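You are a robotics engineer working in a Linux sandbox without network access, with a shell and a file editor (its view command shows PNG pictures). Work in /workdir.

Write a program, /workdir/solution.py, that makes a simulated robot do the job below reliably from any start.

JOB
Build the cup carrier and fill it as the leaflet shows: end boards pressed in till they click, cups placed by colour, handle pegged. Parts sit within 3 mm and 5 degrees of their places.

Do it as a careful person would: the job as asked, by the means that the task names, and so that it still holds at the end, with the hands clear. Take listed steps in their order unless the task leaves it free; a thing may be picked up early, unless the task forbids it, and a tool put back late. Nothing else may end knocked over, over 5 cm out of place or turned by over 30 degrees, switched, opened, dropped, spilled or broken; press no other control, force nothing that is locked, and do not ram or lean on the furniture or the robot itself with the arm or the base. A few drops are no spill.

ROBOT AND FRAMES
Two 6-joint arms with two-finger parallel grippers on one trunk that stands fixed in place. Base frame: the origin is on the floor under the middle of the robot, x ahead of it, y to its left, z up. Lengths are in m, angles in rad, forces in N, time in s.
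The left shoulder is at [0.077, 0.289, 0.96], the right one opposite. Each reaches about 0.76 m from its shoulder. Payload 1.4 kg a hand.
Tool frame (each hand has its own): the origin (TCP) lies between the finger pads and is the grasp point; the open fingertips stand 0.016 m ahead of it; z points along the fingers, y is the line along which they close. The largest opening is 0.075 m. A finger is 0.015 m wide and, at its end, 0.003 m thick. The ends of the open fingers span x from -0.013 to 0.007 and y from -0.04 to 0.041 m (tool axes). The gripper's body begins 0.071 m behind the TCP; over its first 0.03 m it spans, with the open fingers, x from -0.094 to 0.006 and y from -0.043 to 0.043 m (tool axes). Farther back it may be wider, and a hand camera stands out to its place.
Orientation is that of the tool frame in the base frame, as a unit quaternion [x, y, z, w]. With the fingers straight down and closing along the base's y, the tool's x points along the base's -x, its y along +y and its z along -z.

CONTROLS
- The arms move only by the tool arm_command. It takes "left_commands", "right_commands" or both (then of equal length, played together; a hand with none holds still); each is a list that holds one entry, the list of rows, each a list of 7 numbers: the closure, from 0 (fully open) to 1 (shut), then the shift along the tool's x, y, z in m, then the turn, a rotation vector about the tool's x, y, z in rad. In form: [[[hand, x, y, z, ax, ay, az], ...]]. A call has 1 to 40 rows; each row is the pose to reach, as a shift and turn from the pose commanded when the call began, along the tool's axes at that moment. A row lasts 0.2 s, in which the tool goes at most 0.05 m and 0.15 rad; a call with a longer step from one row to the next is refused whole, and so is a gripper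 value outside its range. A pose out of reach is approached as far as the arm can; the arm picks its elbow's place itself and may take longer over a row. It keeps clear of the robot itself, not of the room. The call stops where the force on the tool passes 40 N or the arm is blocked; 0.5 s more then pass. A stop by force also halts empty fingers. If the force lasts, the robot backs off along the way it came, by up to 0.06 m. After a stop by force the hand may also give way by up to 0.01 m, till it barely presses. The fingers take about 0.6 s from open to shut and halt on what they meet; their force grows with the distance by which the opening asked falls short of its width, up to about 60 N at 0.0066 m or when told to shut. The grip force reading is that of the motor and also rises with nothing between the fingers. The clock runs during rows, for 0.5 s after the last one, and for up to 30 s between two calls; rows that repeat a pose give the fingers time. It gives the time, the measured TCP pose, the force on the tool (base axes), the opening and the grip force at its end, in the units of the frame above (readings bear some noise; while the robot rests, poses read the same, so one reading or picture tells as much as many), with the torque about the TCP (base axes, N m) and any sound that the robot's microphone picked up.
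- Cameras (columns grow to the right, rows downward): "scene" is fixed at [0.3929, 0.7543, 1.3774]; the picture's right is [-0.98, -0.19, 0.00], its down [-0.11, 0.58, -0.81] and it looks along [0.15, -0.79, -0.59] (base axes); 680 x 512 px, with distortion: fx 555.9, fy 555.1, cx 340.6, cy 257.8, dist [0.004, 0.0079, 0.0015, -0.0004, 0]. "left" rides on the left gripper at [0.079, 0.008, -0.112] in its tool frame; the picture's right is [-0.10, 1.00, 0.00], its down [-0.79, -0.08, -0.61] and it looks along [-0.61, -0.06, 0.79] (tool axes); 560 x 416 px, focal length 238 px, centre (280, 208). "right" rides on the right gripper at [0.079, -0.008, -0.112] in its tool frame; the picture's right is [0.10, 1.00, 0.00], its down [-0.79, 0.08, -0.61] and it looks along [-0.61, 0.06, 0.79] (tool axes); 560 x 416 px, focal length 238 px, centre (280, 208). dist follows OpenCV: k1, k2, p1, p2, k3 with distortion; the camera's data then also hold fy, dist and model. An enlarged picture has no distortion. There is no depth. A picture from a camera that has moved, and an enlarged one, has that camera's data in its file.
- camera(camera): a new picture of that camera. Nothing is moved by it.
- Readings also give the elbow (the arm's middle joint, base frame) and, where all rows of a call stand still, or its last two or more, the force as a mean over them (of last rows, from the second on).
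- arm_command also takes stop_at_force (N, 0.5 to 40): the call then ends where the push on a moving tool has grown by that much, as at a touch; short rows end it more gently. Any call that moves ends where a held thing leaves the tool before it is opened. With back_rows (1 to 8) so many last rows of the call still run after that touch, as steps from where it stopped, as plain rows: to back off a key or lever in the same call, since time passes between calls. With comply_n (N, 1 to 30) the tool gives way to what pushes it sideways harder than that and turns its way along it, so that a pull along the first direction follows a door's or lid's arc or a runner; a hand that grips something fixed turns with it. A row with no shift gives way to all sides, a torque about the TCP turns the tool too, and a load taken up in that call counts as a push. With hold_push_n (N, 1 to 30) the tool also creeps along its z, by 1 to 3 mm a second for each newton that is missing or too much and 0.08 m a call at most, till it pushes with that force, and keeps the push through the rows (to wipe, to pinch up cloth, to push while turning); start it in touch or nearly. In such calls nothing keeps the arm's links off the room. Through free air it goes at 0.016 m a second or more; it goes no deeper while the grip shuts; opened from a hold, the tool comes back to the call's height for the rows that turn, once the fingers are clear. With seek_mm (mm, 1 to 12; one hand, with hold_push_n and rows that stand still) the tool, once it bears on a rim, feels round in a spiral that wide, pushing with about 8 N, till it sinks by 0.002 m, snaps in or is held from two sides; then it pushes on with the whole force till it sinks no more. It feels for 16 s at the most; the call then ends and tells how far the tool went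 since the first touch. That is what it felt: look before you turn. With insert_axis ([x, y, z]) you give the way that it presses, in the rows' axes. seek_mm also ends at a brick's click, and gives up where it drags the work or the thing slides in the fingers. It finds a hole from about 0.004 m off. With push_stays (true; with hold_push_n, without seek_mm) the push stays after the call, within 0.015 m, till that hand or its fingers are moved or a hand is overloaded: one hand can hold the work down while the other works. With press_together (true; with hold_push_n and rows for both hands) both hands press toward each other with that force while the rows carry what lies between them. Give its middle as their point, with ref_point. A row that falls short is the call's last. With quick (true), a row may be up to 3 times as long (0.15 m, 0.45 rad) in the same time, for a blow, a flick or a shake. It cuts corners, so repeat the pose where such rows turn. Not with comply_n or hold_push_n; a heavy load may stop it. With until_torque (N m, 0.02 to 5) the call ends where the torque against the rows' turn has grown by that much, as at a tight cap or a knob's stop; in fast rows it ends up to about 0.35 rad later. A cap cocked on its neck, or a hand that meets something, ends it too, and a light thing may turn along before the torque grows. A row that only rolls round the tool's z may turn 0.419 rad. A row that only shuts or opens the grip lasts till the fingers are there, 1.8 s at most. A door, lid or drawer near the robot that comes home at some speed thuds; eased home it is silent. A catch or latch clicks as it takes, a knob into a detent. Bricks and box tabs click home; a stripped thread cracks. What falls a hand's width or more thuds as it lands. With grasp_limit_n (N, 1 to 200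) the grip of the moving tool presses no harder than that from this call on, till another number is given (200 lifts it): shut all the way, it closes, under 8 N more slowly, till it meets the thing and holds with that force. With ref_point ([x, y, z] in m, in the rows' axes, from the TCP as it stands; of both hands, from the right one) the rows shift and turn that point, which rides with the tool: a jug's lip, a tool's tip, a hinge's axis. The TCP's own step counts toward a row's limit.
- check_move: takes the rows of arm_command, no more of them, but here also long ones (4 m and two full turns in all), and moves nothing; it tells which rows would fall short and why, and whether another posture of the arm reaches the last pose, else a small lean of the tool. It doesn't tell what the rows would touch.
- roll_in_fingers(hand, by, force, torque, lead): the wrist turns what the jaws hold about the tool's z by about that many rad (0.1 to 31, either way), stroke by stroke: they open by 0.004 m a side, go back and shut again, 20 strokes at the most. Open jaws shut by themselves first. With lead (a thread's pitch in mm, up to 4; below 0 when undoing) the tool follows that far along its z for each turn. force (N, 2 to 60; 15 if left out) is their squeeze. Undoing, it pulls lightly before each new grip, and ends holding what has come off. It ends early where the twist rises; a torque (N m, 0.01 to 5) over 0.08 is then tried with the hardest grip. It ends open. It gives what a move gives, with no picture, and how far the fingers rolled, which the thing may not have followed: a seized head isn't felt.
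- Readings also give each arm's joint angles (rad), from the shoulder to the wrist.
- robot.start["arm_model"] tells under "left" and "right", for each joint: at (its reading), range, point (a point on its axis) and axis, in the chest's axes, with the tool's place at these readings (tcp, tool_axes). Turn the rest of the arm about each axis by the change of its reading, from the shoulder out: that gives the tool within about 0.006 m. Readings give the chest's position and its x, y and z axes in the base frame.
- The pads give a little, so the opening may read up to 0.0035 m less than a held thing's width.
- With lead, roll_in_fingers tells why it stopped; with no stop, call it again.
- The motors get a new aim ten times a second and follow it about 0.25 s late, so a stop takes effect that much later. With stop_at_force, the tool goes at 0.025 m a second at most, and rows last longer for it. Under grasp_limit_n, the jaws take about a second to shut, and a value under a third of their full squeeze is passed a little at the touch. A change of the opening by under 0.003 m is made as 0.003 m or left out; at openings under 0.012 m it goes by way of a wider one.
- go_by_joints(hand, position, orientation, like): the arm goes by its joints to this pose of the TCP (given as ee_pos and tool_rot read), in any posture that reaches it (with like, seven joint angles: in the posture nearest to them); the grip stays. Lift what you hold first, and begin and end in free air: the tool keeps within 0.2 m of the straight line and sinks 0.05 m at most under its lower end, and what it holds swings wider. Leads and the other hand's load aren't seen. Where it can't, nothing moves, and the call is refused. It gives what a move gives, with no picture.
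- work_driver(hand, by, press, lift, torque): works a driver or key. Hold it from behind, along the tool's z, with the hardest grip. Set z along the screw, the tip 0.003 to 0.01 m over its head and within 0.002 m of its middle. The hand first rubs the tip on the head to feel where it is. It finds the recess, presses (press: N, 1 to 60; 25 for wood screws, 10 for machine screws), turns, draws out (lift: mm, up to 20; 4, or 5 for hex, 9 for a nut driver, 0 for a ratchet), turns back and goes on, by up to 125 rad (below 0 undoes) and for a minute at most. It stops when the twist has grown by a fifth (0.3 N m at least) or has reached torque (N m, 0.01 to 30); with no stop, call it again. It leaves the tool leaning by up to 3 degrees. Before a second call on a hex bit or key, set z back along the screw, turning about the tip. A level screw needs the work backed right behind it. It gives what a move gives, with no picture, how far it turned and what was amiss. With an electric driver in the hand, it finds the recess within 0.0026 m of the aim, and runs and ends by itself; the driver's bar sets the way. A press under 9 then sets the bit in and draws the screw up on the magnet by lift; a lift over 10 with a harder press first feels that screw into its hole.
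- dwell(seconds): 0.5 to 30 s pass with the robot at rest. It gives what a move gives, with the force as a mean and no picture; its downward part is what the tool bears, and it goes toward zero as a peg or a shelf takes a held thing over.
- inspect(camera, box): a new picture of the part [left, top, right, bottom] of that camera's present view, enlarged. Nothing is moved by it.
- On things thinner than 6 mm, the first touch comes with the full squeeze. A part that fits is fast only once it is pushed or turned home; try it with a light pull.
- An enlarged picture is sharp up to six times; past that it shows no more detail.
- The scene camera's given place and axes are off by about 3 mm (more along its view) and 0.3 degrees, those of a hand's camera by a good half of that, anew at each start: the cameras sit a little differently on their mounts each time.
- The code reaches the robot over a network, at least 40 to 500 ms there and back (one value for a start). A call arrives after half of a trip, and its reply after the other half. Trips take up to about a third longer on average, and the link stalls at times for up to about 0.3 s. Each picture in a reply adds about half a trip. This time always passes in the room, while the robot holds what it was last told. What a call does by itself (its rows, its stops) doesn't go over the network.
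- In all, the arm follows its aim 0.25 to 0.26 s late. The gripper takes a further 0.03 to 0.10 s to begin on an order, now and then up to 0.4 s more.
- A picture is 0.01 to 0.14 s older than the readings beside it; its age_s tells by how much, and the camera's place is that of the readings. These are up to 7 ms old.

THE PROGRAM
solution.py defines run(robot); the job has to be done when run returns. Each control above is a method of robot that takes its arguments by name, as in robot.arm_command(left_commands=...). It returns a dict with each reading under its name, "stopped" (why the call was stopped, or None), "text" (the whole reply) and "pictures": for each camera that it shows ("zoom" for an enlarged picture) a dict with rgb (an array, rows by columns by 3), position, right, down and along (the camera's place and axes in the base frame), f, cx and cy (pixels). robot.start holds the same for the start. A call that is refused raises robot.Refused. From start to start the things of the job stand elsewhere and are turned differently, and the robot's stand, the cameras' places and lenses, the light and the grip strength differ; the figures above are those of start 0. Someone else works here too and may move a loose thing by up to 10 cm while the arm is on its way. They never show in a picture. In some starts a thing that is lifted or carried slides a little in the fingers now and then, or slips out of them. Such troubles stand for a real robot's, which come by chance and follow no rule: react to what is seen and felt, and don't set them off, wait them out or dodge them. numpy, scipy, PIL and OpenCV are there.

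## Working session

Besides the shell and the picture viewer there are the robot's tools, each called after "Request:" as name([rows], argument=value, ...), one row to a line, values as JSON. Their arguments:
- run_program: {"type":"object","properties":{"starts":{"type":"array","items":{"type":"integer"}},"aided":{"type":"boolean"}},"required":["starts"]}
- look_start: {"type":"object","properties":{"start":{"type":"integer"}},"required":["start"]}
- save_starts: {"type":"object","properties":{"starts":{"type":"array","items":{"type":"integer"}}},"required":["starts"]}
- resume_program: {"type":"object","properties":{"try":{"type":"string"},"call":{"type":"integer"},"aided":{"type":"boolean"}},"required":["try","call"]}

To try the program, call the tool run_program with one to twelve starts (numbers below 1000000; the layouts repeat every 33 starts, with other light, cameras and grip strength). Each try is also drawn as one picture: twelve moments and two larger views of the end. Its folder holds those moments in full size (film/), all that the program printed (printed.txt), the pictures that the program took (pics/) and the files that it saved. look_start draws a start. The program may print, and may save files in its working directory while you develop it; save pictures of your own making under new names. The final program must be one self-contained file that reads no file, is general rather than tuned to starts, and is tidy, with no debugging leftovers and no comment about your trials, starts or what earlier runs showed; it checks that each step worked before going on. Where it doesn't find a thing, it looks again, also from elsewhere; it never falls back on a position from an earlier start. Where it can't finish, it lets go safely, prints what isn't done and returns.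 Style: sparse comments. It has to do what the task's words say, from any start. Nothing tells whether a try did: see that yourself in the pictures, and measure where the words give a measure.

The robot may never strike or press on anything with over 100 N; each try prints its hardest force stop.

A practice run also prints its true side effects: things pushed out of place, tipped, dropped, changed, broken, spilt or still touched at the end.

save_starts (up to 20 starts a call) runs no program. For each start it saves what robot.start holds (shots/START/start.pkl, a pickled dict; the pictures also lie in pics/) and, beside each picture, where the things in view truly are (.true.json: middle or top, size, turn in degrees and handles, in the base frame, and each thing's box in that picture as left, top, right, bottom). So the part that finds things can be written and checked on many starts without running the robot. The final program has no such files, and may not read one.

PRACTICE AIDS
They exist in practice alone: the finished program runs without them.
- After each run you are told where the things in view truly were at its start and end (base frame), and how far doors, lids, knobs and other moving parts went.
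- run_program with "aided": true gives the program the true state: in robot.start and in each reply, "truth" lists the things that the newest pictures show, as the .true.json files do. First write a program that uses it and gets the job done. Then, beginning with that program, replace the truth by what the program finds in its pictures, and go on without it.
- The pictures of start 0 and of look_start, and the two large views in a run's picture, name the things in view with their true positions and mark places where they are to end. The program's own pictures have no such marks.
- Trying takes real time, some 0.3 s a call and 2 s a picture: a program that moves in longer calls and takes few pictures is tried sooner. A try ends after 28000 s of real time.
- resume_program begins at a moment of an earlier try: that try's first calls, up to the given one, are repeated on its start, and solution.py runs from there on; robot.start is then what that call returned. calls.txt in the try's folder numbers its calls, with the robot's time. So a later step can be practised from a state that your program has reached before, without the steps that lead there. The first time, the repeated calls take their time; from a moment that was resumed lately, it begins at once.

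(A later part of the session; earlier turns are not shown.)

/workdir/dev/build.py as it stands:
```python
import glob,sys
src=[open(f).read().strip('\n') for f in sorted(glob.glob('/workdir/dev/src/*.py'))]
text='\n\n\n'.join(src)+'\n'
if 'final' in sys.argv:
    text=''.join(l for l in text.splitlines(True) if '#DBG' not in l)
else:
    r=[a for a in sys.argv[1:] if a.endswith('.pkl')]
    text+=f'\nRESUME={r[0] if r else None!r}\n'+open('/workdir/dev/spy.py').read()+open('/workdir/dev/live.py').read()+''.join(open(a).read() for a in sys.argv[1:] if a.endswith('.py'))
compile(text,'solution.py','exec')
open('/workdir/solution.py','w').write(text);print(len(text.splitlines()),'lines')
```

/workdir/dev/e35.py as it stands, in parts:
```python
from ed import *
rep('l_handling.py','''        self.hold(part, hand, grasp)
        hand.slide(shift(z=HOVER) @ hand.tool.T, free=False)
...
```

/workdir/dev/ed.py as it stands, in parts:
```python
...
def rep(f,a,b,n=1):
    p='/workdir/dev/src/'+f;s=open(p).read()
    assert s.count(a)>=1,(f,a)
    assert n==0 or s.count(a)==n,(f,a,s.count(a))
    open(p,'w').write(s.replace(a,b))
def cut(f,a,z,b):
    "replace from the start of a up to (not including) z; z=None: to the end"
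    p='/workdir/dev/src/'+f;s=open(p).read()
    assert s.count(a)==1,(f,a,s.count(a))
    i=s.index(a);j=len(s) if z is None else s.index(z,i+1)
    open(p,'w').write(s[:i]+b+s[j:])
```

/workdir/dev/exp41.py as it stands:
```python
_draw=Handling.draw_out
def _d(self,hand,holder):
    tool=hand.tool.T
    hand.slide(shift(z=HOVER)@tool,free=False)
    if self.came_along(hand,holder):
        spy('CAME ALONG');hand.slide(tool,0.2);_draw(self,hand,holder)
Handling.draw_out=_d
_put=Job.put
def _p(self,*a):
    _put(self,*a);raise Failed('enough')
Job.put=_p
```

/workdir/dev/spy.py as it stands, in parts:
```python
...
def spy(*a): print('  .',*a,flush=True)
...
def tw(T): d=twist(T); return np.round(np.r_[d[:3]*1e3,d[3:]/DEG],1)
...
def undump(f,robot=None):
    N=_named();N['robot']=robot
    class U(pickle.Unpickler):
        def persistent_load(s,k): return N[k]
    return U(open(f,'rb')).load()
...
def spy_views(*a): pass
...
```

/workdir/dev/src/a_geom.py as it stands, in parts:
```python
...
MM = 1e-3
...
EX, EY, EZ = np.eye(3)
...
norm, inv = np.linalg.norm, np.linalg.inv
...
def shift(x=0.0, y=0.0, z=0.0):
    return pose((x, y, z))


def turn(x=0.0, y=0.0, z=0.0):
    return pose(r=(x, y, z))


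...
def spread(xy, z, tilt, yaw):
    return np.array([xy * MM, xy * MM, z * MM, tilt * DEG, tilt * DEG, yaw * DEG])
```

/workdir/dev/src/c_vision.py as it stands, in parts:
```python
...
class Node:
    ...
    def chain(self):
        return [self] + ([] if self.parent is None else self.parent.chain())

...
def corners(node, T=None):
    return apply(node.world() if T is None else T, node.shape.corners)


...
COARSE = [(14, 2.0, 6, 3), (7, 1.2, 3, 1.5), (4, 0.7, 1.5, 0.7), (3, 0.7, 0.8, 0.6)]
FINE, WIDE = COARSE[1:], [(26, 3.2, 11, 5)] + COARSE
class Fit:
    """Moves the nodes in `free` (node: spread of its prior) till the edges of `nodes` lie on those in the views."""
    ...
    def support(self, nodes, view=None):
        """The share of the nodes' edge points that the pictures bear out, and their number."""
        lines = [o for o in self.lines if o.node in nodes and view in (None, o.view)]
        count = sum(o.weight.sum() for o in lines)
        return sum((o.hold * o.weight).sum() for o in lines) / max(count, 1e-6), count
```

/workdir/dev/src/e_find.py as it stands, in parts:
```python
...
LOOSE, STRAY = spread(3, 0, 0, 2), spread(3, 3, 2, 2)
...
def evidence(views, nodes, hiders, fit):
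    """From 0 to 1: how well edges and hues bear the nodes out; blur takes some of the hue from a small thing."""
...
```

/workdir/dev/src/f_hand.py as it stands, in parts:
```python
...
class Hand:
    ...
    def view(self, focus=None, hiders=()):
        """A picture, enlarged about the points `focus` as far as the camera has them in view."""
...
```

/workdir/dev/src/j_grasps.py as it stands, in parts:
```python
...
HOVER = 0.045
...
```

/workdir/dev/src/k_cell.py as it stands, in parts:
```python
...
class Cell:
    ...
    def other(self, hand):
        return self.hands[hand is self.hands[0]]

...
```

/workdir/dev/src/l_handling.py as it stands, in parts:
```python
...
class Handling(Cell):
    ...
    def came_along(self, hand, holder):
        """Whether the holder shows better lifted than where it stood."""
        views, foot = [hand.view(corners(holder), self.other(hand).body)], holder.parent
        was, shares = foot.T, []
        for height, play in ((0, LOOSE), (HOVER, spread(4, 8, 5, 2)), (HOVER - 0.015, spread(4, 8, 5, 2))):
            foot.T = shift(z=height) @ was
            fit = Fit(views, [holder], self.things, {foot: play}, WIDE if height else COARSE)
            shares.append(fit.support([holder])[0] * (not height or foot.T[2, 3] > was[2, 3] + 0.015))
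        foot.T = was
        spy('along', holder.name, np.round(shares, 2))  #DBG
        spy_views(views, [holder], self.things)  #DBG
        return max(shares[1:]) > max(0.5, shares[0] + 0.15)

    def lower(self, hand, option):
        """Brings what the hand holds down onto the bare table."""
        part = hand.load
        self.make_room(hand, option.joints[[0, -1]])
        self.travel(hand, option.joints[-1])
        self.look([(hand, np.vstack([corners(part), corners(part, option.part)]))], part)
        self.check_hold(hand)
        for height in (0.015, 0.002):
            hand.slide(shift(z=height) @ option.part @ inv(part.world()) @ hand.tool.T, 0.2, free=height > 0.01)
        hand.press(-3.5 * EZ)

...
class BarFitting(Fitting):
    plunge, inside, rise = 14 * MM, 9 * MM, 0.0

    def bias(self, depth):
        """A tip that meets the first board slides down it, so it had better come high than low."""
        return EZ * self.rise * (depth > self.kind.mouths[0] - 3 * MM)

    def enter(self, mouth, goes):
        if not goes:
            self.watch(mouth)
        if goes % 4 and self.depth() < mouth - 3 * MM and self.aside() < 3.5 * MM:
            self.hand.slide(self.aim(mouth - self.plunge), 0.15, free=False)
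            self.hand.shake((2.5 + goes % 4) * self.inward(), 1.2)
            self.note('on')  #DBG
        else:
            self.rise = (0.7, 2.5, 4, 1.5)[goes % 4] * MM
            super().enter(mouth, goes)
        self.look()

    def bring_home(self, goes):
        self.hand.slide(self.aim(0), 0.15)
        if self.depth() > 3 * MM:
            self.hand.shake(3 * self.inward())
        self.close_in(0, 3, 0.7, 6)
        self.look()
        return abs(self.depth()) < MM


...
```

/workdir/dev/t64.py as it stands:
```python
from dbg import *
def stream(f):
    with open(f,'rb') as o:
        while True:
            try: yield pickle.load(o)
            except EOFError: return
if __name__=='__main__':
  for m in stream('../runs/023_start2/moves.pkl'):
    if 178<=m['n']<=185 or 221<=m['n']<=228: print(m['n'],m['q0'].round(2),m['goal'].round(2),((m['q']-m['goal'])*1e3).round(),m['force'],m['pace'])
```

View /workdir/dev/v/a.png

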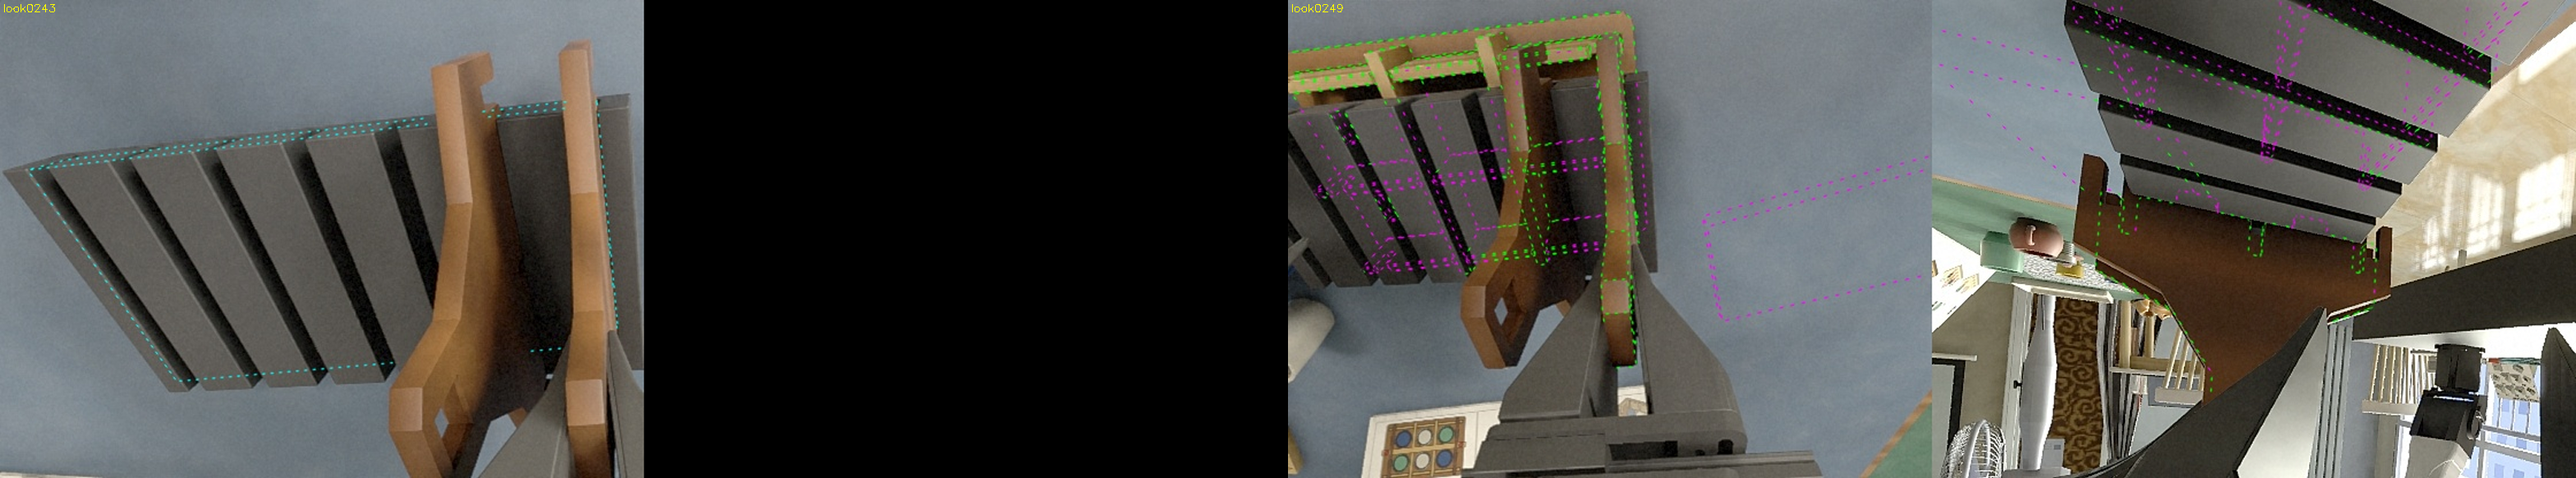

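```bash
cd /workdir/dev; cat src/e_find.py | head -150; cat > t115.py <<'E'
from off2 import *
import dbg
for f in sys.argv[1:]:
    views,(holder,),things=undump(f);foot=holder.parent;was=foot.T
    fam=[n for n in things if n.chain()[-1] is foot];known=[n for n in things if n not in fam]
    for height,play,st in ((0,LOOSE,COARSE),(0,spread(3,0,0,1),FINE),(0.045,spread(4,8,5,2),WIDE),(0.03,spread(4,8,5,2),WIDE),(0.015,spread(4,8,5,2),WIDE)):
        foot.T=shift(z=height)@was
        fit=Fit(views,fam,things,{foot:play},st)
        print(f[-20:],height,tw(inv(was)@foot.T),np.round(fit.support(fam),2),np.round(fit.support([holder]),2),round(evidence(views,fam,things,fit),2))
E
OMP_NUM_THREADS=1 python t115.py ../runs/037_start106/find0243.pkl
```

```text
# ---------------------------------------------------------------- finding things on the table

CELL = 2 * MM
WOODEN_RIM = 0.012
LOOSE, STRAY = spread(3, 0, 0, 2), spread(3, 3, 2, 2)


class Area:
    """A level rectangle, from its low and its high corner in axes that are turned by `yaw`."""

    def __init__(self, ends, yaw=0.0):
        self.ends, self.yaw, self.axes = np.array(ends), yaw, turn(z=yaw)[:2, :2]

    def depth(self, X):
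        """How far inside each point is."""
        X = X[..., :2] @ self.axes
        return np.minimum(X - self.ends[0], self.ends[1] - X).min(-1)

    def near(self, spot, far):
        return Area(np.clip(spot[:2] @ self.axes + [[-far], [far]], *self.ends), self.yaw)

    def lattice(self, margin=0.0):
        X = np.array(list(itertools.product(*self.ends.T))) @ self.axes.T
        lines = (np.arange(lo - margin, hi + margin, CELL) for lo, hi in zip(X.min(0), X.max(0)))
        return np.stack(np.meshgrid(*lines, indexing='ij'), -1)


ANYWHERE, MIDDLE = Area([[0.1, -0.76], [1.0, 0.76]]), Area([[0.08, -0.35], [0.81, 0.35]])


def overhead(views, hues, spots, z, known):
    """A map of the level z: 1 where the views show one of the hues, -1 where they show another, 0 where unseen."""
    total, weight = np.zeros((2,) + spots.shape[:2], np.float32)
    for view in views:
        T = inv(view.eye.world())
        P = (spots @ T[:3, :2].T + (T[:3, 2] * z + T[:3, 3])).astype(np.float32)
        uv = view.pixels(P).astype(np.float32)
        free = 1 - view.cover(known).astype(np.float32)
        score = (2 * np.max([hue_score(view.tone(0.7), hue) for hue in hues], 0) - 1) * free
        w = (P[..., 2] > 0.05) * (0.4 / norm(P, axis=-1)) ** 3
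        total += w * cv2.remap(score.astype(np.float32), uv, None, cv2.INTER_LINEAR)
        weight += w * cv2.remap(free, uv, None, cv2.INTER_LINEAR)
    return total / (weight + 0.02)


def find_table(views):
    """The rectangle that fits the cloth most tightly at its near edge and at its sides."""
    spots = ANYWHERE.lattice()
    cloth = ndimage.binary_opening(overhead(views, ['cloth'], spots, TABLE, []) > 0.3, np.ones((7, 7)))
    labels, count = ndimage.label(cloth)
    if not count:
        raise Failed('the table is not in sight')
    sizes = np.bincount(labels.ravel())[1:]
    X = spots[np.isin(labels, 1 + np.flatnonzero(sizes > 0.3 * sizes.max()))]
    areas = [Area(np.percentile(X @ turn(z=yaw)[:2, :2], [0.2, 99.8], axis=0), yaw)
             for yaw in np.arange(-8, 8.1, 0.25) * DEG]
    return min(areas, key=lambda a: np.ptp(a.ends[:, 1]) + X.mean(0) @ a.axes[:, 0] - a.ends[0, 0])


def footprint(root, nodes):
    quads = np.vstack([apply(inv(root.world()) @ n.world(), n.shape.quads) for n in nodes])[..., 1::-1] / CELL
    half = int(norm(quads, axis=-1).max()) + 7
    inner = np.zeros((2 * half + 1,) * 2, np.uint8)
    for quad in np.round((quads + half) * 16).astype(np.int32):
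        cv2.fillConvexPoly(inner, quad, 1, shift=4)
    inner = ndimage.binary_fill_holes(inner)
    away = ndimage.distance_transform_edt(~inner)
    ring = (away > 1) & (away < 5.5)
    return (inner / inner.sum() - 0.7 * ring / ring.sum()).astype(np.float32), half


def likely_places(views, root, nodes, known, area, level, period):
    """Poses on the table at which the nodes' footprint stands out, best first."""
    template, half = footprint(root, nodes)
    spots = area.lattice(half * CELL)
    hues = {n.shape.hue for n in nodes}
    seen = overhead(views, hues, spots, TABLE + level,
                    [n for n in known if n.shape.hue in hues or corners(n)[:, 2].max() > TABLE + level])
    best, yaws = np.full((2,) + seen.shape, -1, np.float32)
    for yaw in np.arange(0, period + 1e-6, min(2.5 / half, 0.26)):
        M = cv2.getRotationMatrix2D((half, half), yaw / DEG, 1)
        score = cv2.filter2D(seen, -1, cv2.warpAffine(template, M, template.shape))
        yaws[score > best] = yaw
        best = np.maximum(best, score)
    best[area.depth(spots) < (WOODEN_RIM if 'wood' in hues else -WOODEN_RIM)] = -1
    while best.max() > 0.35:
        k = np.unravel_index(best.argmax(), best.shape)
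        yield flat(*spots[k], yaws[k])
        best[norm(spots - spots[k], axis=-1) < 0.014] = -1


def evidence(views, nodes, hiders, fit):
    """From 0 to 1: how well edges and hues bear the nodes out; blur takes some of the hue from a small thing."""
    areas, hues = np.transpose([v.shows(n, hiders) for v in views for n in nodes])
    share, count = fit.support(nodes)
    gain = 1.2 + 7 / math.sqrt(areas.max() + 50)
    if nodes[0].shape is PEG and count:
        share *= ramp(np.concatenate([o.spill() for o in fit.lines if o.node in nodes]).mean(), 0.55, 0.15)
    return share * min(1, gain * hues.sum() / (areas.sum() + 1e-6)) * count / (count + 2)


def weigh(views, root, nodes, known, play):
    """Fits nodes that ride on `root` to the views that show them best, and tells the evidence for them."""
    hiders = known + nodes
    chosen = sorted(views, key=lambda v: -v.shows(nodes[len(nodes) // 2], hiders)[0])[:4]
    eyes = {v.eye: v.eye.T for v in chosen if len(chosen) > 1}
    fit = Fit(chosen, nodes, hiders, {root: play, **dict.fromkeys(eyes, spread(1.5, 1.5, 0.4, 0.4))})
    worth = evidence(chosen, nodes, hiders, fit)
    settle(eyes)
    taken = any(n.shape is k.shape and norm(n.middle() - k.middle()) < 0.9 * min(n.shape.hi - n.shape.lo)
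                for n in nodes for k in known)
    return 0.0 if taken else worth


def search(views, root, nodes, known, area, level, period, play=spread(8, 0, 0, 5), count=5, seen=False):
    """Puts `root` where the views show its nodes best, and tells the evidence for that.

    What has been `seen` before may still be where it was, and has not been turned right round."""
    best, was = (0.0, root.T), root.T
    for k, place in enumerate(itertools.chain([was] * seen, likely_places(views, root, nodes, known, area, level, period))):
        if k >= (count if best[0] > 0.6 else 4 * count):
            break
        for yaw in (0, math.pi)[:1 + (period > math.pi)]:
            root.T = place @ turn(z=yaw)
            if not seen or root.T[:, 0] @ was[:, 0] > 0:
                best = max(best, (weigh(views, root, nodes, known, play), root.T), key=first)
    root.T = best[1]
    return best[0]


class Relief:
    """The height of the things at each spot of the table."""

    def __init__(self, things):
        X, self.tops = np.vstack([n.dots() for n in things]), np.full((300, 400), TABLE)
        np.maximum.at(self.tops, self.cells(X), X[:, 2])

    def cells(self, X):
        cells = ((X[..., :2] - ANYWHERE.ends[0]) / 0.004).astype(int).clip(0, np.subtract(self.tops.shape, 1))
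        return cells[..., 0], cells[..., 1]

    def under(self, X):
        """How much air there is under each point."""
        return X[..., 2] - self.tops[self.cells(X)]


class Traces:
    """The patches of a hue and the edges in a view that the known things don't account for."""

    def __init__(self, view, hue, known, table):
tart106/find0243.pkl 0 [-1.5  3.   0.   0.  -0.  -0.4] [  0.6  336.82] [  0.62 177.88] 0.6
tart106/find0243.pkl 0 [-1.5  2.3  0.  -0.   0.  -0.4] [  0.58 333.34] [  0.6 173.9] 0.58
tart106/find0243.pkl 0.045 [-3.9 12.8 25.1  2.2  0.9 -0.4] [  0.77 343.19] [  0.76 181.03] 0.77
tart106/find0243.pkl 0.03 [-3.6 13.6 18.8  3.5  2.2 -0. ] [  0.75 326.57] [  0.73 161.64] 0.74
tart106/find0243.pkl 0.015 [-2.9 13.1 16.1  3.9 -1.5 -0.1] [  0.61 353.43] [  0.7  177.78] 0.6
```

```bash
cd /workdir/dev; cat > e36.py <<'E'
from ed import *
cut('l_handling.py','''        """Whether the holder shows better lifted than where it stood."""''','''    def lower(self''','''        """Whether the holder, with what stands in it, shows better lifted than where it stood."""
        views, family = [hand.view(corners(holder), self.other(hand).body)], self.family(holder)
        foot, was, shares = holder.parent, holder.parent.T, []
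        for height in (0, HOVER, HOVER - 0.015):
            foot.T = shift(z=height) @ was
            fit = Fit(views, family, self.things, {foot: spread(4, 8, 5, 2) if height else LOOSE}, WIDE if height else COARSE)
            shares.append(fit.support(family)[0] * (not height or foot.T[2, 3] > was[2, 3] + 0.015))
        foot.T = was
        spy('along', holder.name, np.round(shares, 2))  #DBG
        spy_views(views, [holder], self.things)  #DBG
        return shares[0] < min(0.7, max(shares) - 0.08)

''')
E
cat ed.py; python e36.py; grep -n -A22 "def came_along" src/l_handling.py; python build.py /workdir/runs/036_start106/ck0232.pkl exp41.py
```

```text
import sys
def rep(f,a,b,n=1):
    p='/workdir/dev/src/'+f;s=open(p).read()
    assert s.count(a)>=1,(f,a)
    assert n==0 or s.count(a)==n,(f,a,s.count(a))
    open(p,'w').write(s.replace(a,b))
def cut(f,a,z,b):
    "replace from the start of a up to (not including) z; z=None: to the end"
    p='/workdir/dev/src/'+f;s=open(p).read()
    assert s.count(a)==1,(f,a,s.count(a))
    i=s.index(a);j=len(s) if z is None else s.index(z,i+1)
    open(p,'w').write(s[:i]+b+s[j:])
101:    def came_along(self, hand, holder):
102-        """Whether the holder, with what stands in it, shows better lifted than where it stood."""
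103-        views, family = [hand.view(corners(holder), self.other(hand).body)], self.family(holder)
104-        foot, was, shares = holder.parent, holder.parent.T, []
105-        for height in (0, HOVER, HOVER - 0.015):
106-            foot.T = shift(z=height) @ was
107-            fit = Fit(views, family, self.things, {foot: spread(4, 8, 5, 2) if height else LOOSE}, WIDE if height else COARSE)
108-            shares.append(fit.support(family)[0] * (not height or foot.T[2, 3] > was[2, 3] + 0.015))
109-        foot.T = was
110-        spy('along', holder.name, np.round(shares, 2))  #DBG
111-        spy_views(views, [holder], self.things)  #DBG
112-        return shares[0] < min(0.7, max(shares) - 0.08)
113-
114-    def lower(self, hand, option):
115-        """Brings what the hand holds down onto the bare table."""
116-        part = hand.load
117-        self.make_room(hand, option.joints[[0, -1]])
118-        self.travel(hand, option.joints[-1])
119-        self.look([(hand, np.vstack([corners(part), corners(part, option.part)]))], part)
120-        self.check_hold(hand)
121-        for height in (0.015, 0.002):
122-            hand.slide(shift(z=height) @ option.part @ inv(part.world()) @ hand.tool.T, 0.2, free=height > 0.01)
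123-        hand.press(-3.5 * EZ)
2969 lines
```

Request:
resume_program(try="036_start106", call=232, aided=true)

```text
start 106: the program ran to its end; ended at 510 s after 54 calls; force stops 0; side effects: none; picture: runs/038_start106/film.png
truly, at the start (base frame, m): carrier base middle [0.473, -0.019, 0.737], turned 97.0 degrees; long slat middle [0.453, 0.28, 0.761], turned 18.0 degrees; long slat middle [0.464, 0.245, 0.761], turned 18.0 degrees; long slat middle [0.475, 0.211, 0.761], turned 18.0 degrees; cross slat middle [0.431, 0.348, 0.757], turned -72.0 degrees; cross slat middle [0.442, 0.314, 0.757], turned -72.0 degrees; tall tea cup middle [0.333, -0.156, 0.766], turned 19.0 degrees; tall tea cup middle [0.376, -0.232, 0.766], turned 14.0 degrees; tall tea cup middle [0.284, -0.269, 0.766], turned -158.0 degrees; tall tea cup middle [0.537, -0.205, 0.766], turned 12.0 degrees; tall tea cup middle [0.468, -0.21, 0.766], turned -1.0 degrees; tall tea cup middle [0.512, -0.295, 0.766], turned 30.0 degrees; handle bar middle [0.71, -0.327, 0.738], turned -15.0 degrees; handle peg middle [0.392, -0.33, 0.737], turned 163.0 degrees; handle peg middle [0.44, -0.422, 0.761], turned 4.0 degrees; end board middle [0.408, 0.417, 0.805], turned -72.0 degrees
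truly, at the end (base frame, m): carrier base middle [0.372, 0.007, 0.737], turned 97.0 degrees; long slat middle [0.31, 0.0, 0.761], turned -83.0 degrees; long slat middle [0.433, 0.015, 0.761], turned -83.0 degrees; long slat middle [0.372, 0.007, 0.761], turned -83.0 degrees; cross slat middle [0.375, -0.023, 0.765], turned -83.0 degrees; cross slat middle [0.368, 0.038, 0.765], turned -83.0 degrees; tall tea cup middle [0.333, -0.156, 0.766], turned 19.0 degrees; tall tea cup middle [0.376, -0.232, 0.766], turned 14.0 degrees; tall tea cup middle [0.284, -0.269, 0.766], turned -158.0 degrees; tall tea cup middle [0.537, -0.205, 0.766], turned 12.0 degrees; tall tea cup middle [0.468, -0.21, 0.766], turned -1.0 degrees; tall tea cup middle [0.512, -0.295, 0.766], turned 30.0 degrees; handle bar middle [0.71, -0.327, 0.738], turned -15.0 degrees; handle peg middle [0.392, -0.33, 0.737], turned 163.0 degrees; handle peg middle [0.44, -0.422, 0.761], turned 4.0 degrees; end board middle [0.36, 0.1, 0.806], turned -83.0 degrees
giving up: enough
not put in: end board, green cup, green cup, blue cup, blue cup, white cup, white cup, handle bar, peg, peg
```

```bash
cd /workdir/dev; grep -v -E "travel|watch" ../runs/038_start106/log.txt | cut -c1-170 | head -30
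```

```text
232 0s checkpoint
232 0s PLAN end board left True 2.3 [ -3.2   0.  112.    0.  180.    0. ] 0.009641055259877655 0.03 [0.5461 0.6116 1.5586 1.0108 1.6353 0.6098]
236 421s look [1.4] [0.78] 16 [-0.9  2.7  0.3 -0.8  0.3 -0. ] [0.77, 1.07, 1.15] 0.73 [0.73]
238 423s look [1.7] [0.79] 15 [-0.2 -0.  -1.6 -0.2  0.  -0. ] [1.13, 1.12, 1.13] 0.69 [0.69]
240 427s at [-0.8  0.1 -0.6 -0.2 -0.1 -0.1]
241 429s shut 0.0074 [-0.4 -0.6  0.3 -0.   0.1 -0.2]
243 431s along rack [0.61 0.77 0.75]
243 431s CAME ALONG
246 436s along rack [0.51 0.   0.  ]
252 451s look [1.4, 1.5] [0.84, 0.83] 9 [ 0.9 -0.3  1.5  0.3 -0.   0. ] [ 1.5 -1.  -1.   0.2  0.1 -0.2] [1.26, 1.26, 1.26] 0.85 [0.84, 0.86]
252 451s      seen [ 0.2 -6.4 85.2 -0.6  0.2  0. ] [ 0.  -0.3 -0.3] [-0.5 -1.4 -1.1 -0.3  0.1 -0.1]
255 455s look [1.4, 1.8] [0.83, 0.81] 20 [ 0.  -2.5 -0.   0.2  0.1  0.2] [ 1.4  1.4 -1.5  0.1  0.   0.1] [1.23, 1.24, 1.24] 0.85 [0.84, 0.85]
255 455s      seen [-1.2 -1.6 47.6 -0.2  0.3  0.2] [-0.9  0.1  0. ] [-0.6 -1.3 -1.1 -0.3  0.1 -0.3]
256 458s      again [-1.7 -1.2 45.5 -0.1  0.1 -0.3] [ 3.3 -1.9 -0.7]
257 459s      again [-2.6  0.7 45.5  0.1  0.3 -0.2] [-0.5  0.2 -1.1]
258 460s      in [-0.4 -2.2 37.9 -0.2 -0.  -0.3] [-0.7  0.2  0.2]
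261 462s look [1.4, 1.9] [0.82, 0.8] 8 [ 0.2  0.1 -0.3 -0.1 -0.1 -0. ] [ 0.1  0.5  0.1 -0.1  0.  -0. ] [1.23, 1.23, 1.23] 0.84 [0.83, 0.85]
261 462s      seen [ 0.8 -1.4 28.2 -0.  -0.1  0.2] [ 0.4 -0.8  0.4] [-0.6 -1.3 -0.9 -0.4  0.1 -0.4]
262 464s      again [-0.  -1.  26.6  0.   0.   0.2] [ 0.1 -0.5  0.2]
263 466s      in [ 0.9 -1.6 20.5 -0.  -0.  -0. ] [ 0.4 -0.4  4.8]
264 469s      shaken [ 0.9 -1.2 19.4 -0.2 -0.1  0. ] [ 1.6 -0.4  4. ]
267 470s look [1.4, 1.9] [0.82, 0.8] 10 [-0.4 -1.  -1.5  0.2 -0.3  0.1] [-0.8 -0.1  0.7 -0.4  0.1  0.1] [1.22, 1.22, 1.22] 0.83 [0.83, 0.82]
267 470s      seen [-0.2 -0.7 25.4  0.   0.2 -0. ] [ 1.1 -0.6 -0.8] [-0.6 -1.3 -0.9 -0.3  0.1 -0.4]
268 473s      in [ 0.7 -0.8 18.1 -0.2 -0.4  0.1] [-0.3  0.4  0. ]
269 476s      shaken [-0.4  1.3 11.3  0.1  0.1  0.1] [ 0.   0.2 -0.9]
272 477s look [1.4, 2.0] [0.81, 0.79] 7 [-0.   0.8  0.3 -0.  -0.  -0.1] [ 0.1  0.3  0.5 -0.   0.2  0.1] [1.22, 1.22, 1.22] 0.84 [0.84, 0.84]
272 477s      seen [ 0.9  0.2 11.9 -0.  -0.  -0. ] [ 1.5 -0.7 -0.5] [-1.  -1.4  0.1 -0.3  0.3 -0.3]
273 480s      in [ 1.5 -0.2  3.2 -0.1 -0.   0.1] [-0.1  0.7  0.9]
274 481s      down [ 2.2  0.5  1.6 -0.1 -0.1  0.2] [ 0.4 -0.8  4.1]
275 484s    reply left heard: snap
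```

```bash
cd /workdir/dev; cat > e37.py <<'E'
from ed import *
cut('l_handling.py','''        foot, was, shares = holder.parent, holder.parent.T, []''','''        spy('along\'''','''        foot, was, shares = holder.parent, holder.parent.T, [0, 0]
        for height, stages in ((0, COARSE), (0, WIDE), (HOVER - 0.015, WIDE), (HOVER, WIDE)):
            foot.T = shift(z=height) @ was
            fit = Fit(views, family, self.things, {foot: spread(4, 8, 5, 2) if height else LOOSE}, stages)
            lifted = int(foot.T[2, 3] > was[2, 3] + 0.015)
            shares[lifted] = max(shares[lifted], fit.support(family)[0])
        foot.T = was
''')
rep('l_handling.py','min(0.7, max(shares) - 0.08)','min(0.7, shares[1] - 0.08)')
E
python e37.py; ls ../runs/036_start120/ck* | tail -4; python build.py /workdir/runs/036_start120/ck0936.pkl; cd ../runs; for d in 036_start10[1-5] 036_start10[7-9] 037_start106; do rm -f $d/look*.pkl $d/find*.pkl; rm -rf $d/pics; done; du -sh .
```

```text
../runs/036_start120/ck0936.pkl
../runs/036_start120/ck1020.pkl
../runs/036_start120/ck1094.pkl
../runs/036_start120/ck1157.pkl
2959 lines
2.7G	.
```

Request:
resume_program(try="036_start120", call=936, aided=true)

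```text
start 120: the program ran to its end; ended at 2060 s after 237 calls; force stops 0; side effects: none; picture: runs/039_start120/film.png
truly, at the start (base frame, m): carrier base middle [0.55, 0.009, 0.737], turned -15.0 degrees; long slat middle [0.517, 0.276, 0.761], turned 33.0 degrees; long slat middle [0.536, 0.246, 0.761], turned 33.0 degrees; long slat middle [0.556, 0.216, 0.761], turned 33.0 degrees; cross slat middle [0.477, 0.336, 0.757], turned -57.0 degrees; cross slat middle [0.497, 0.306, 0.757], turned -57.0 degrees; tall tea cup middle [0.439, -0.271, 0.766], turned -98.0 degrees; tall tea cup middle [0.518, -0.291, 0.766], turned 10.0 degrees; tall tea cup middle [0.4, -0.381, 0.766], turned -124.0 degrees; tall tea cup middle [0.634, -0.159, 0.766], turned -173.0 degrees; tall tea cup middle [0.496, -0.15, 0.766], turned -118.0 degrees; tall tea cup middle [0.736, -0.278, 0.766], turned 73.0 degrees; handle bar middle [0.736, -0.046, 0.738], turned 100.0 degrees; handle peg middle [0.468, -0.363, 0.737], turned -179.0 degrees; handle peg middle [0.625, -0.398, 0.737], turned 98.0 degrees; end board middle [0.437, 0.396, 0.805], turned -57.0 degrees
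truly, at the end (base frame, m): carrier base middle [0.543, -0.06, 0.737], turned -26.0 degrees; long slat middle [0.571, -0.005, 0.761], turned -26.0 degrees; long slat middle [0.516, -0.116, 0.761], turned -26.0 degrees; long slat middle [0.544, -0.06, 0.761], turned -26.0 degrees; cross slat middle [0.571, -0.074, 0.765], turned 154.0 degrees; cross slat middle [0.515, -0.047, 0.765], turned -26.0 degrees; tall tea cup middle [0.474, -0.062, 0.78], turned -138.0 degrees; tall tea cup middle [0.613, -0.06, 0.78], turned -29.0 degrees; tall tea cup middle [0.531, -0.088, 0.78], turned -104.0 degrees; tall tea cup middle [0.557, -0.033, 0.78], turned -137.0 degrees; tall tea cup middle [0.586, -0.116, 0.78], turned 171.0 degrees; tall tea cup middle [0.501, -0.005, 0.78], turned 79.0 degrees; handle bar middle [0.543, -0.061, 0.857], turned 154.0 degrees; handle peg middle [0.639, -0.107, 0.866], turned 91.0 degrees; handle peg middle [0.447, -0.014, 0.866], turned 101.0 degrees; end board middle [0.627, -0.101, 0.806], turned -26.0 degrees
the carrier is built, filled and pegged
```

```bash
cd /workdir/dev; grep -v -E "travel|watch| look |checkpoint|nudge " ../runs/039_start120/log.txt | cut -c1-150 | grep -v -E " (again|step|seen) " | head -70; python t74.py 039
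```

```text
936 0s PLAN handle bar left True 6.5 [-117.7    0.    10.7    0.   138.     0. ] 0.009269620918529594 0.0062850552904243325 [0.7588 0.4031 1.9058 0.05
944 1648s at [-0.9 -1.1 -0.6  0.   0.  -0. ]
945 1650s shut 0.0133 [ 0.3 -1.1 -0.2  0.   0.1 -0.1]
958 1684s      in [-215.7    2.1  -12.2    1.     2.1   -0.5] [-5.5  2.4  0.1]
959 1687s      shaken [-214.6    2.8  -11.7    1.     2.4   -0.4] [-3.   1.6 -0.8]
967 1695s      in [-215.4    1.7   -9.6    0.8    2.    -0.3] [-3.4  3.2  0.2]
968 1698s      shaken [-213.8    3.5   -9.8    1.1    2.    -0.2] [-4.9  0.8  0.1]
976 1707s      in [-218.     2.2  -12.8    0.7    2.4   -0.4] [-4.6  2.3 -0.3]
977 1710s      shaken [-216.8    3.   -11.9    0.8    2.8   -0.4] [-2.3  2.  -0.6]
985 1719s      in [-208.1    0.1    1.1    0.2    0.5   -0.1] [-1.5  2.9 -1.2]
992 1728s      in [-166.3   -0.7   -1.1   -0.2    0.1   -0.1] [-1.2  1.1 -0.4]
999 1742s      in [-19.    0.5  -0.9  -0.1   0.    0.2] [-1.2  1.8 -0.4]
1010 1753s SITS handle bar 0.0014520033870151657
1010 1753s PLAN peg right False 12.0 [-10.    0.    0.3   0.   60.    0. ] 0.01965288558825773 0.019652885682969856 [0.8121 1.0509 1.2337 0.387  1.620
1018 1769s at [-0.7  0.5 -0.3 -0.  -0.   0. ]
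1019 1771s shut 0.0125 [-4.4 -0.8 -0.7  0.1 -0.7  0. ]
1032 1804s PLAN peg left True 5.1 [-11.4   0.   20.9   0.  102.    0. ] 0.021462732390565065 0.007784366688721547 [ 0.821   0.4068  2.4401 -1.1249  1.
1040 1829s at [-0.8 -0.8 -0.2  0.2 -0.3 -0.1]
1041 1831s shut 0.0127 [-0.8 -1.3 -0.3  0.1 -0.2  0. ]
1052 1857s      in [ 1.  -0.8 21.4 -0.  -0.2  0. ] [-0.9  0.   1.9]
1053 1860s      shaken [-0.5  0.5 19.4  0.1 -0.5  0.1] [-0.6  0.   2.4]
1070 1876s SITS peg 0.01792072996864814
1079 1903s at [-1.7  0.7 -0.7 -0.  -0.1 -0.2]
1080 1905s shut 0.0127 [-0.4  0.7  0.5  0.  -0.2 -0.2]
1104 1929s SITS peg 0.000574892703426473
1104 1929s PLAN peg right False 15.6 [-11.4   4.3   0.5  80.9  46.7  46.7] 0.008766342818958767 0.02160519746013212 [-0.1388  0.5285  2.1531  0.2002  
1113 1947s at [ 0.1  0.3  0.4  0.1 -0.   0.2]
1114 1949s shut 0.0478 [-0.3  0.1  0.1  0.1 -0.1 -0. ]
1125 1967s PLAN peg right True 8.6 [-10.    0.   24.7   0.  122.    0. ] 0.02059914664256335 0.0041318579590296075 [0.4306 0.8143 1.3377 0.1185 2.0703
1132 1982s at [-0.8 -0.1 -0.7  0.1 -0.3 -0.1]
1133 1984s shut 0.0127 [-0.9 -0.4 -0.7  0.  -0.2 -0.1]
1145 2017s      in [ 0.5 -1.3 22.5  0.5 -0.1 -0.5] [-0.7 -0.9  0.5]
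1146 2020s      shaken [ 0.2 -1.1 18.   0.1 -0.3 -0.5] [-2.  -1.3  1.1]
1167 2040s SITS peg 0.0004988151552217118
1171 2047s review [('long slat', 0.3), ('long slat', 0.5), ('long slat', 0.5), ('cross slat', 0.2), ('cross slat', 0.1), ('end board', 0.7), ('end boa
1173 2060s end 593 58
039_start120 g1.2/1.2 g0.5/0.8 w1.3/1.1 w0.6/0.1 b0.9/0.5 b0.3/0.7 bar0.8/0.9 peg0.5/0.7t2 peg0.8/0.6t1
```

View /workdir/runs/039_start120/film.png

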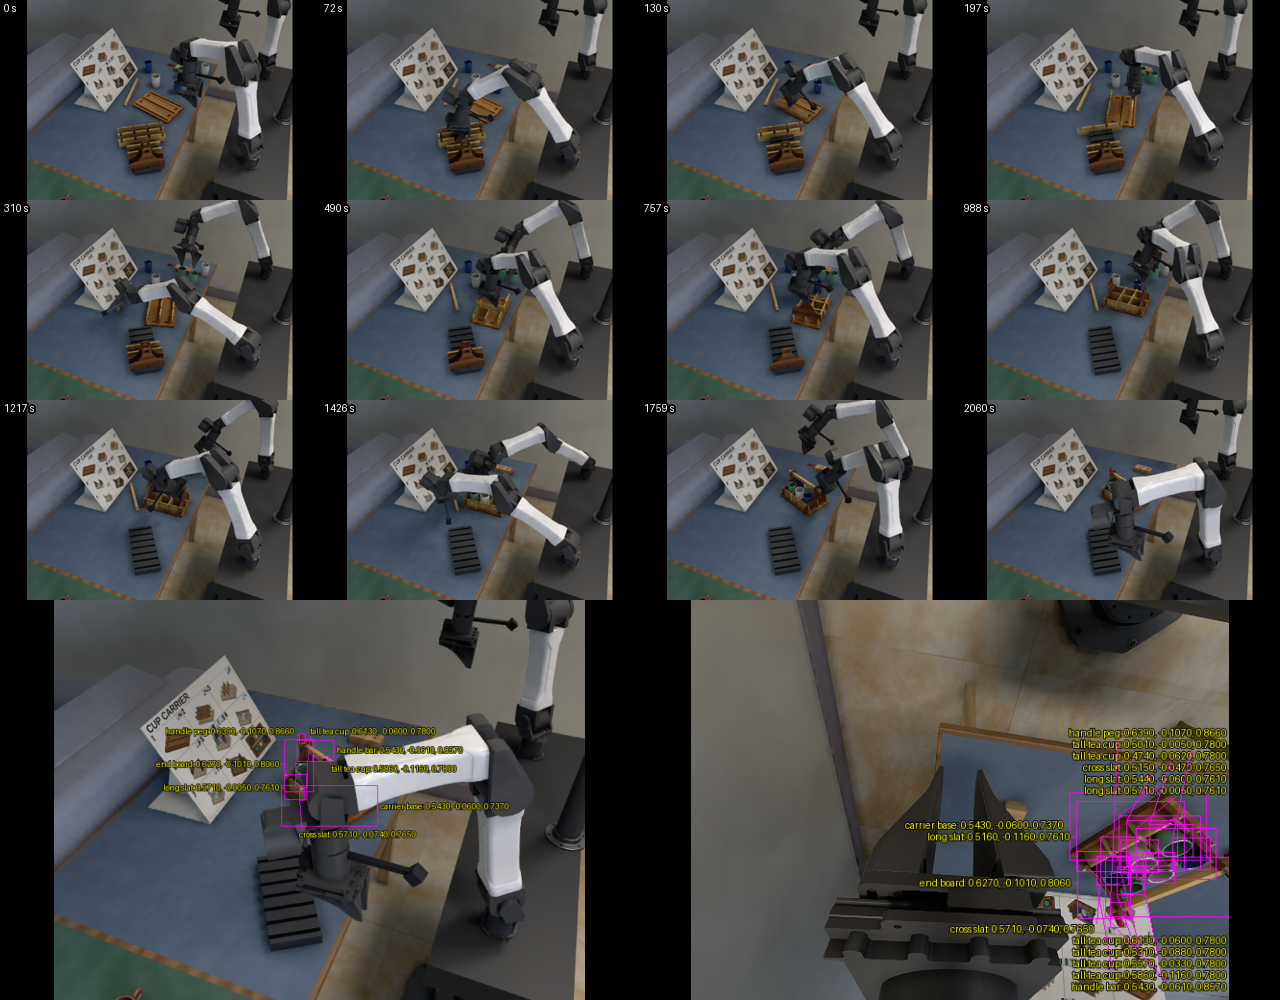

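```bash
cd /workdir/dev; cat > e38.py <<'E'
from ed import *
rep('l_handling.py','''    plunge, inside, rise = 14 * MM, 9 * MM, 0.0

    def bias(self, depth):
        """A tip that meets the first board slides down it, so it had better come high than low."""
        return EZ * self.rise * (depth > self.kind.mouths[0] - 3 * MM)
''','''    plunge, inside, offset = 14 * MM, 9 * MM, np.zeros(3)

    def bias(self, depth):
        """A tip that meets the first board slides down it, so it comes rather high, and from either side in turn."""
        return self.offset * (depth > self.kind.mouths[0] - 3 * MM)
''')
rep('l_handling.py','''            self.rise = (0.7, 2.5, 4, 1.5)[goes % 4] * MM
''','''            side, rise = ((0, 0.7), (1.5, 2), (-1.5, 2), (0, 3))[goes % 4]
            self.offset = np.array([0, side * np.sign(self.lead[1]), rise]) * MM
''')
E
python e38.py; python build.py; mkdir -p bak/src_040; cp src/*.py bak/src_040/; cd ../runs; rm -rf 036_start*/pics 036_start*/look*.pkl 036_start*/find*.pkl 038_start106/pics 039_start120/pics; du -sh .; df -h /workdir | tail -1
```

```text
2960 lines
1.8G	.
/dev/vda        252G  3.5G   78G   5% /
```

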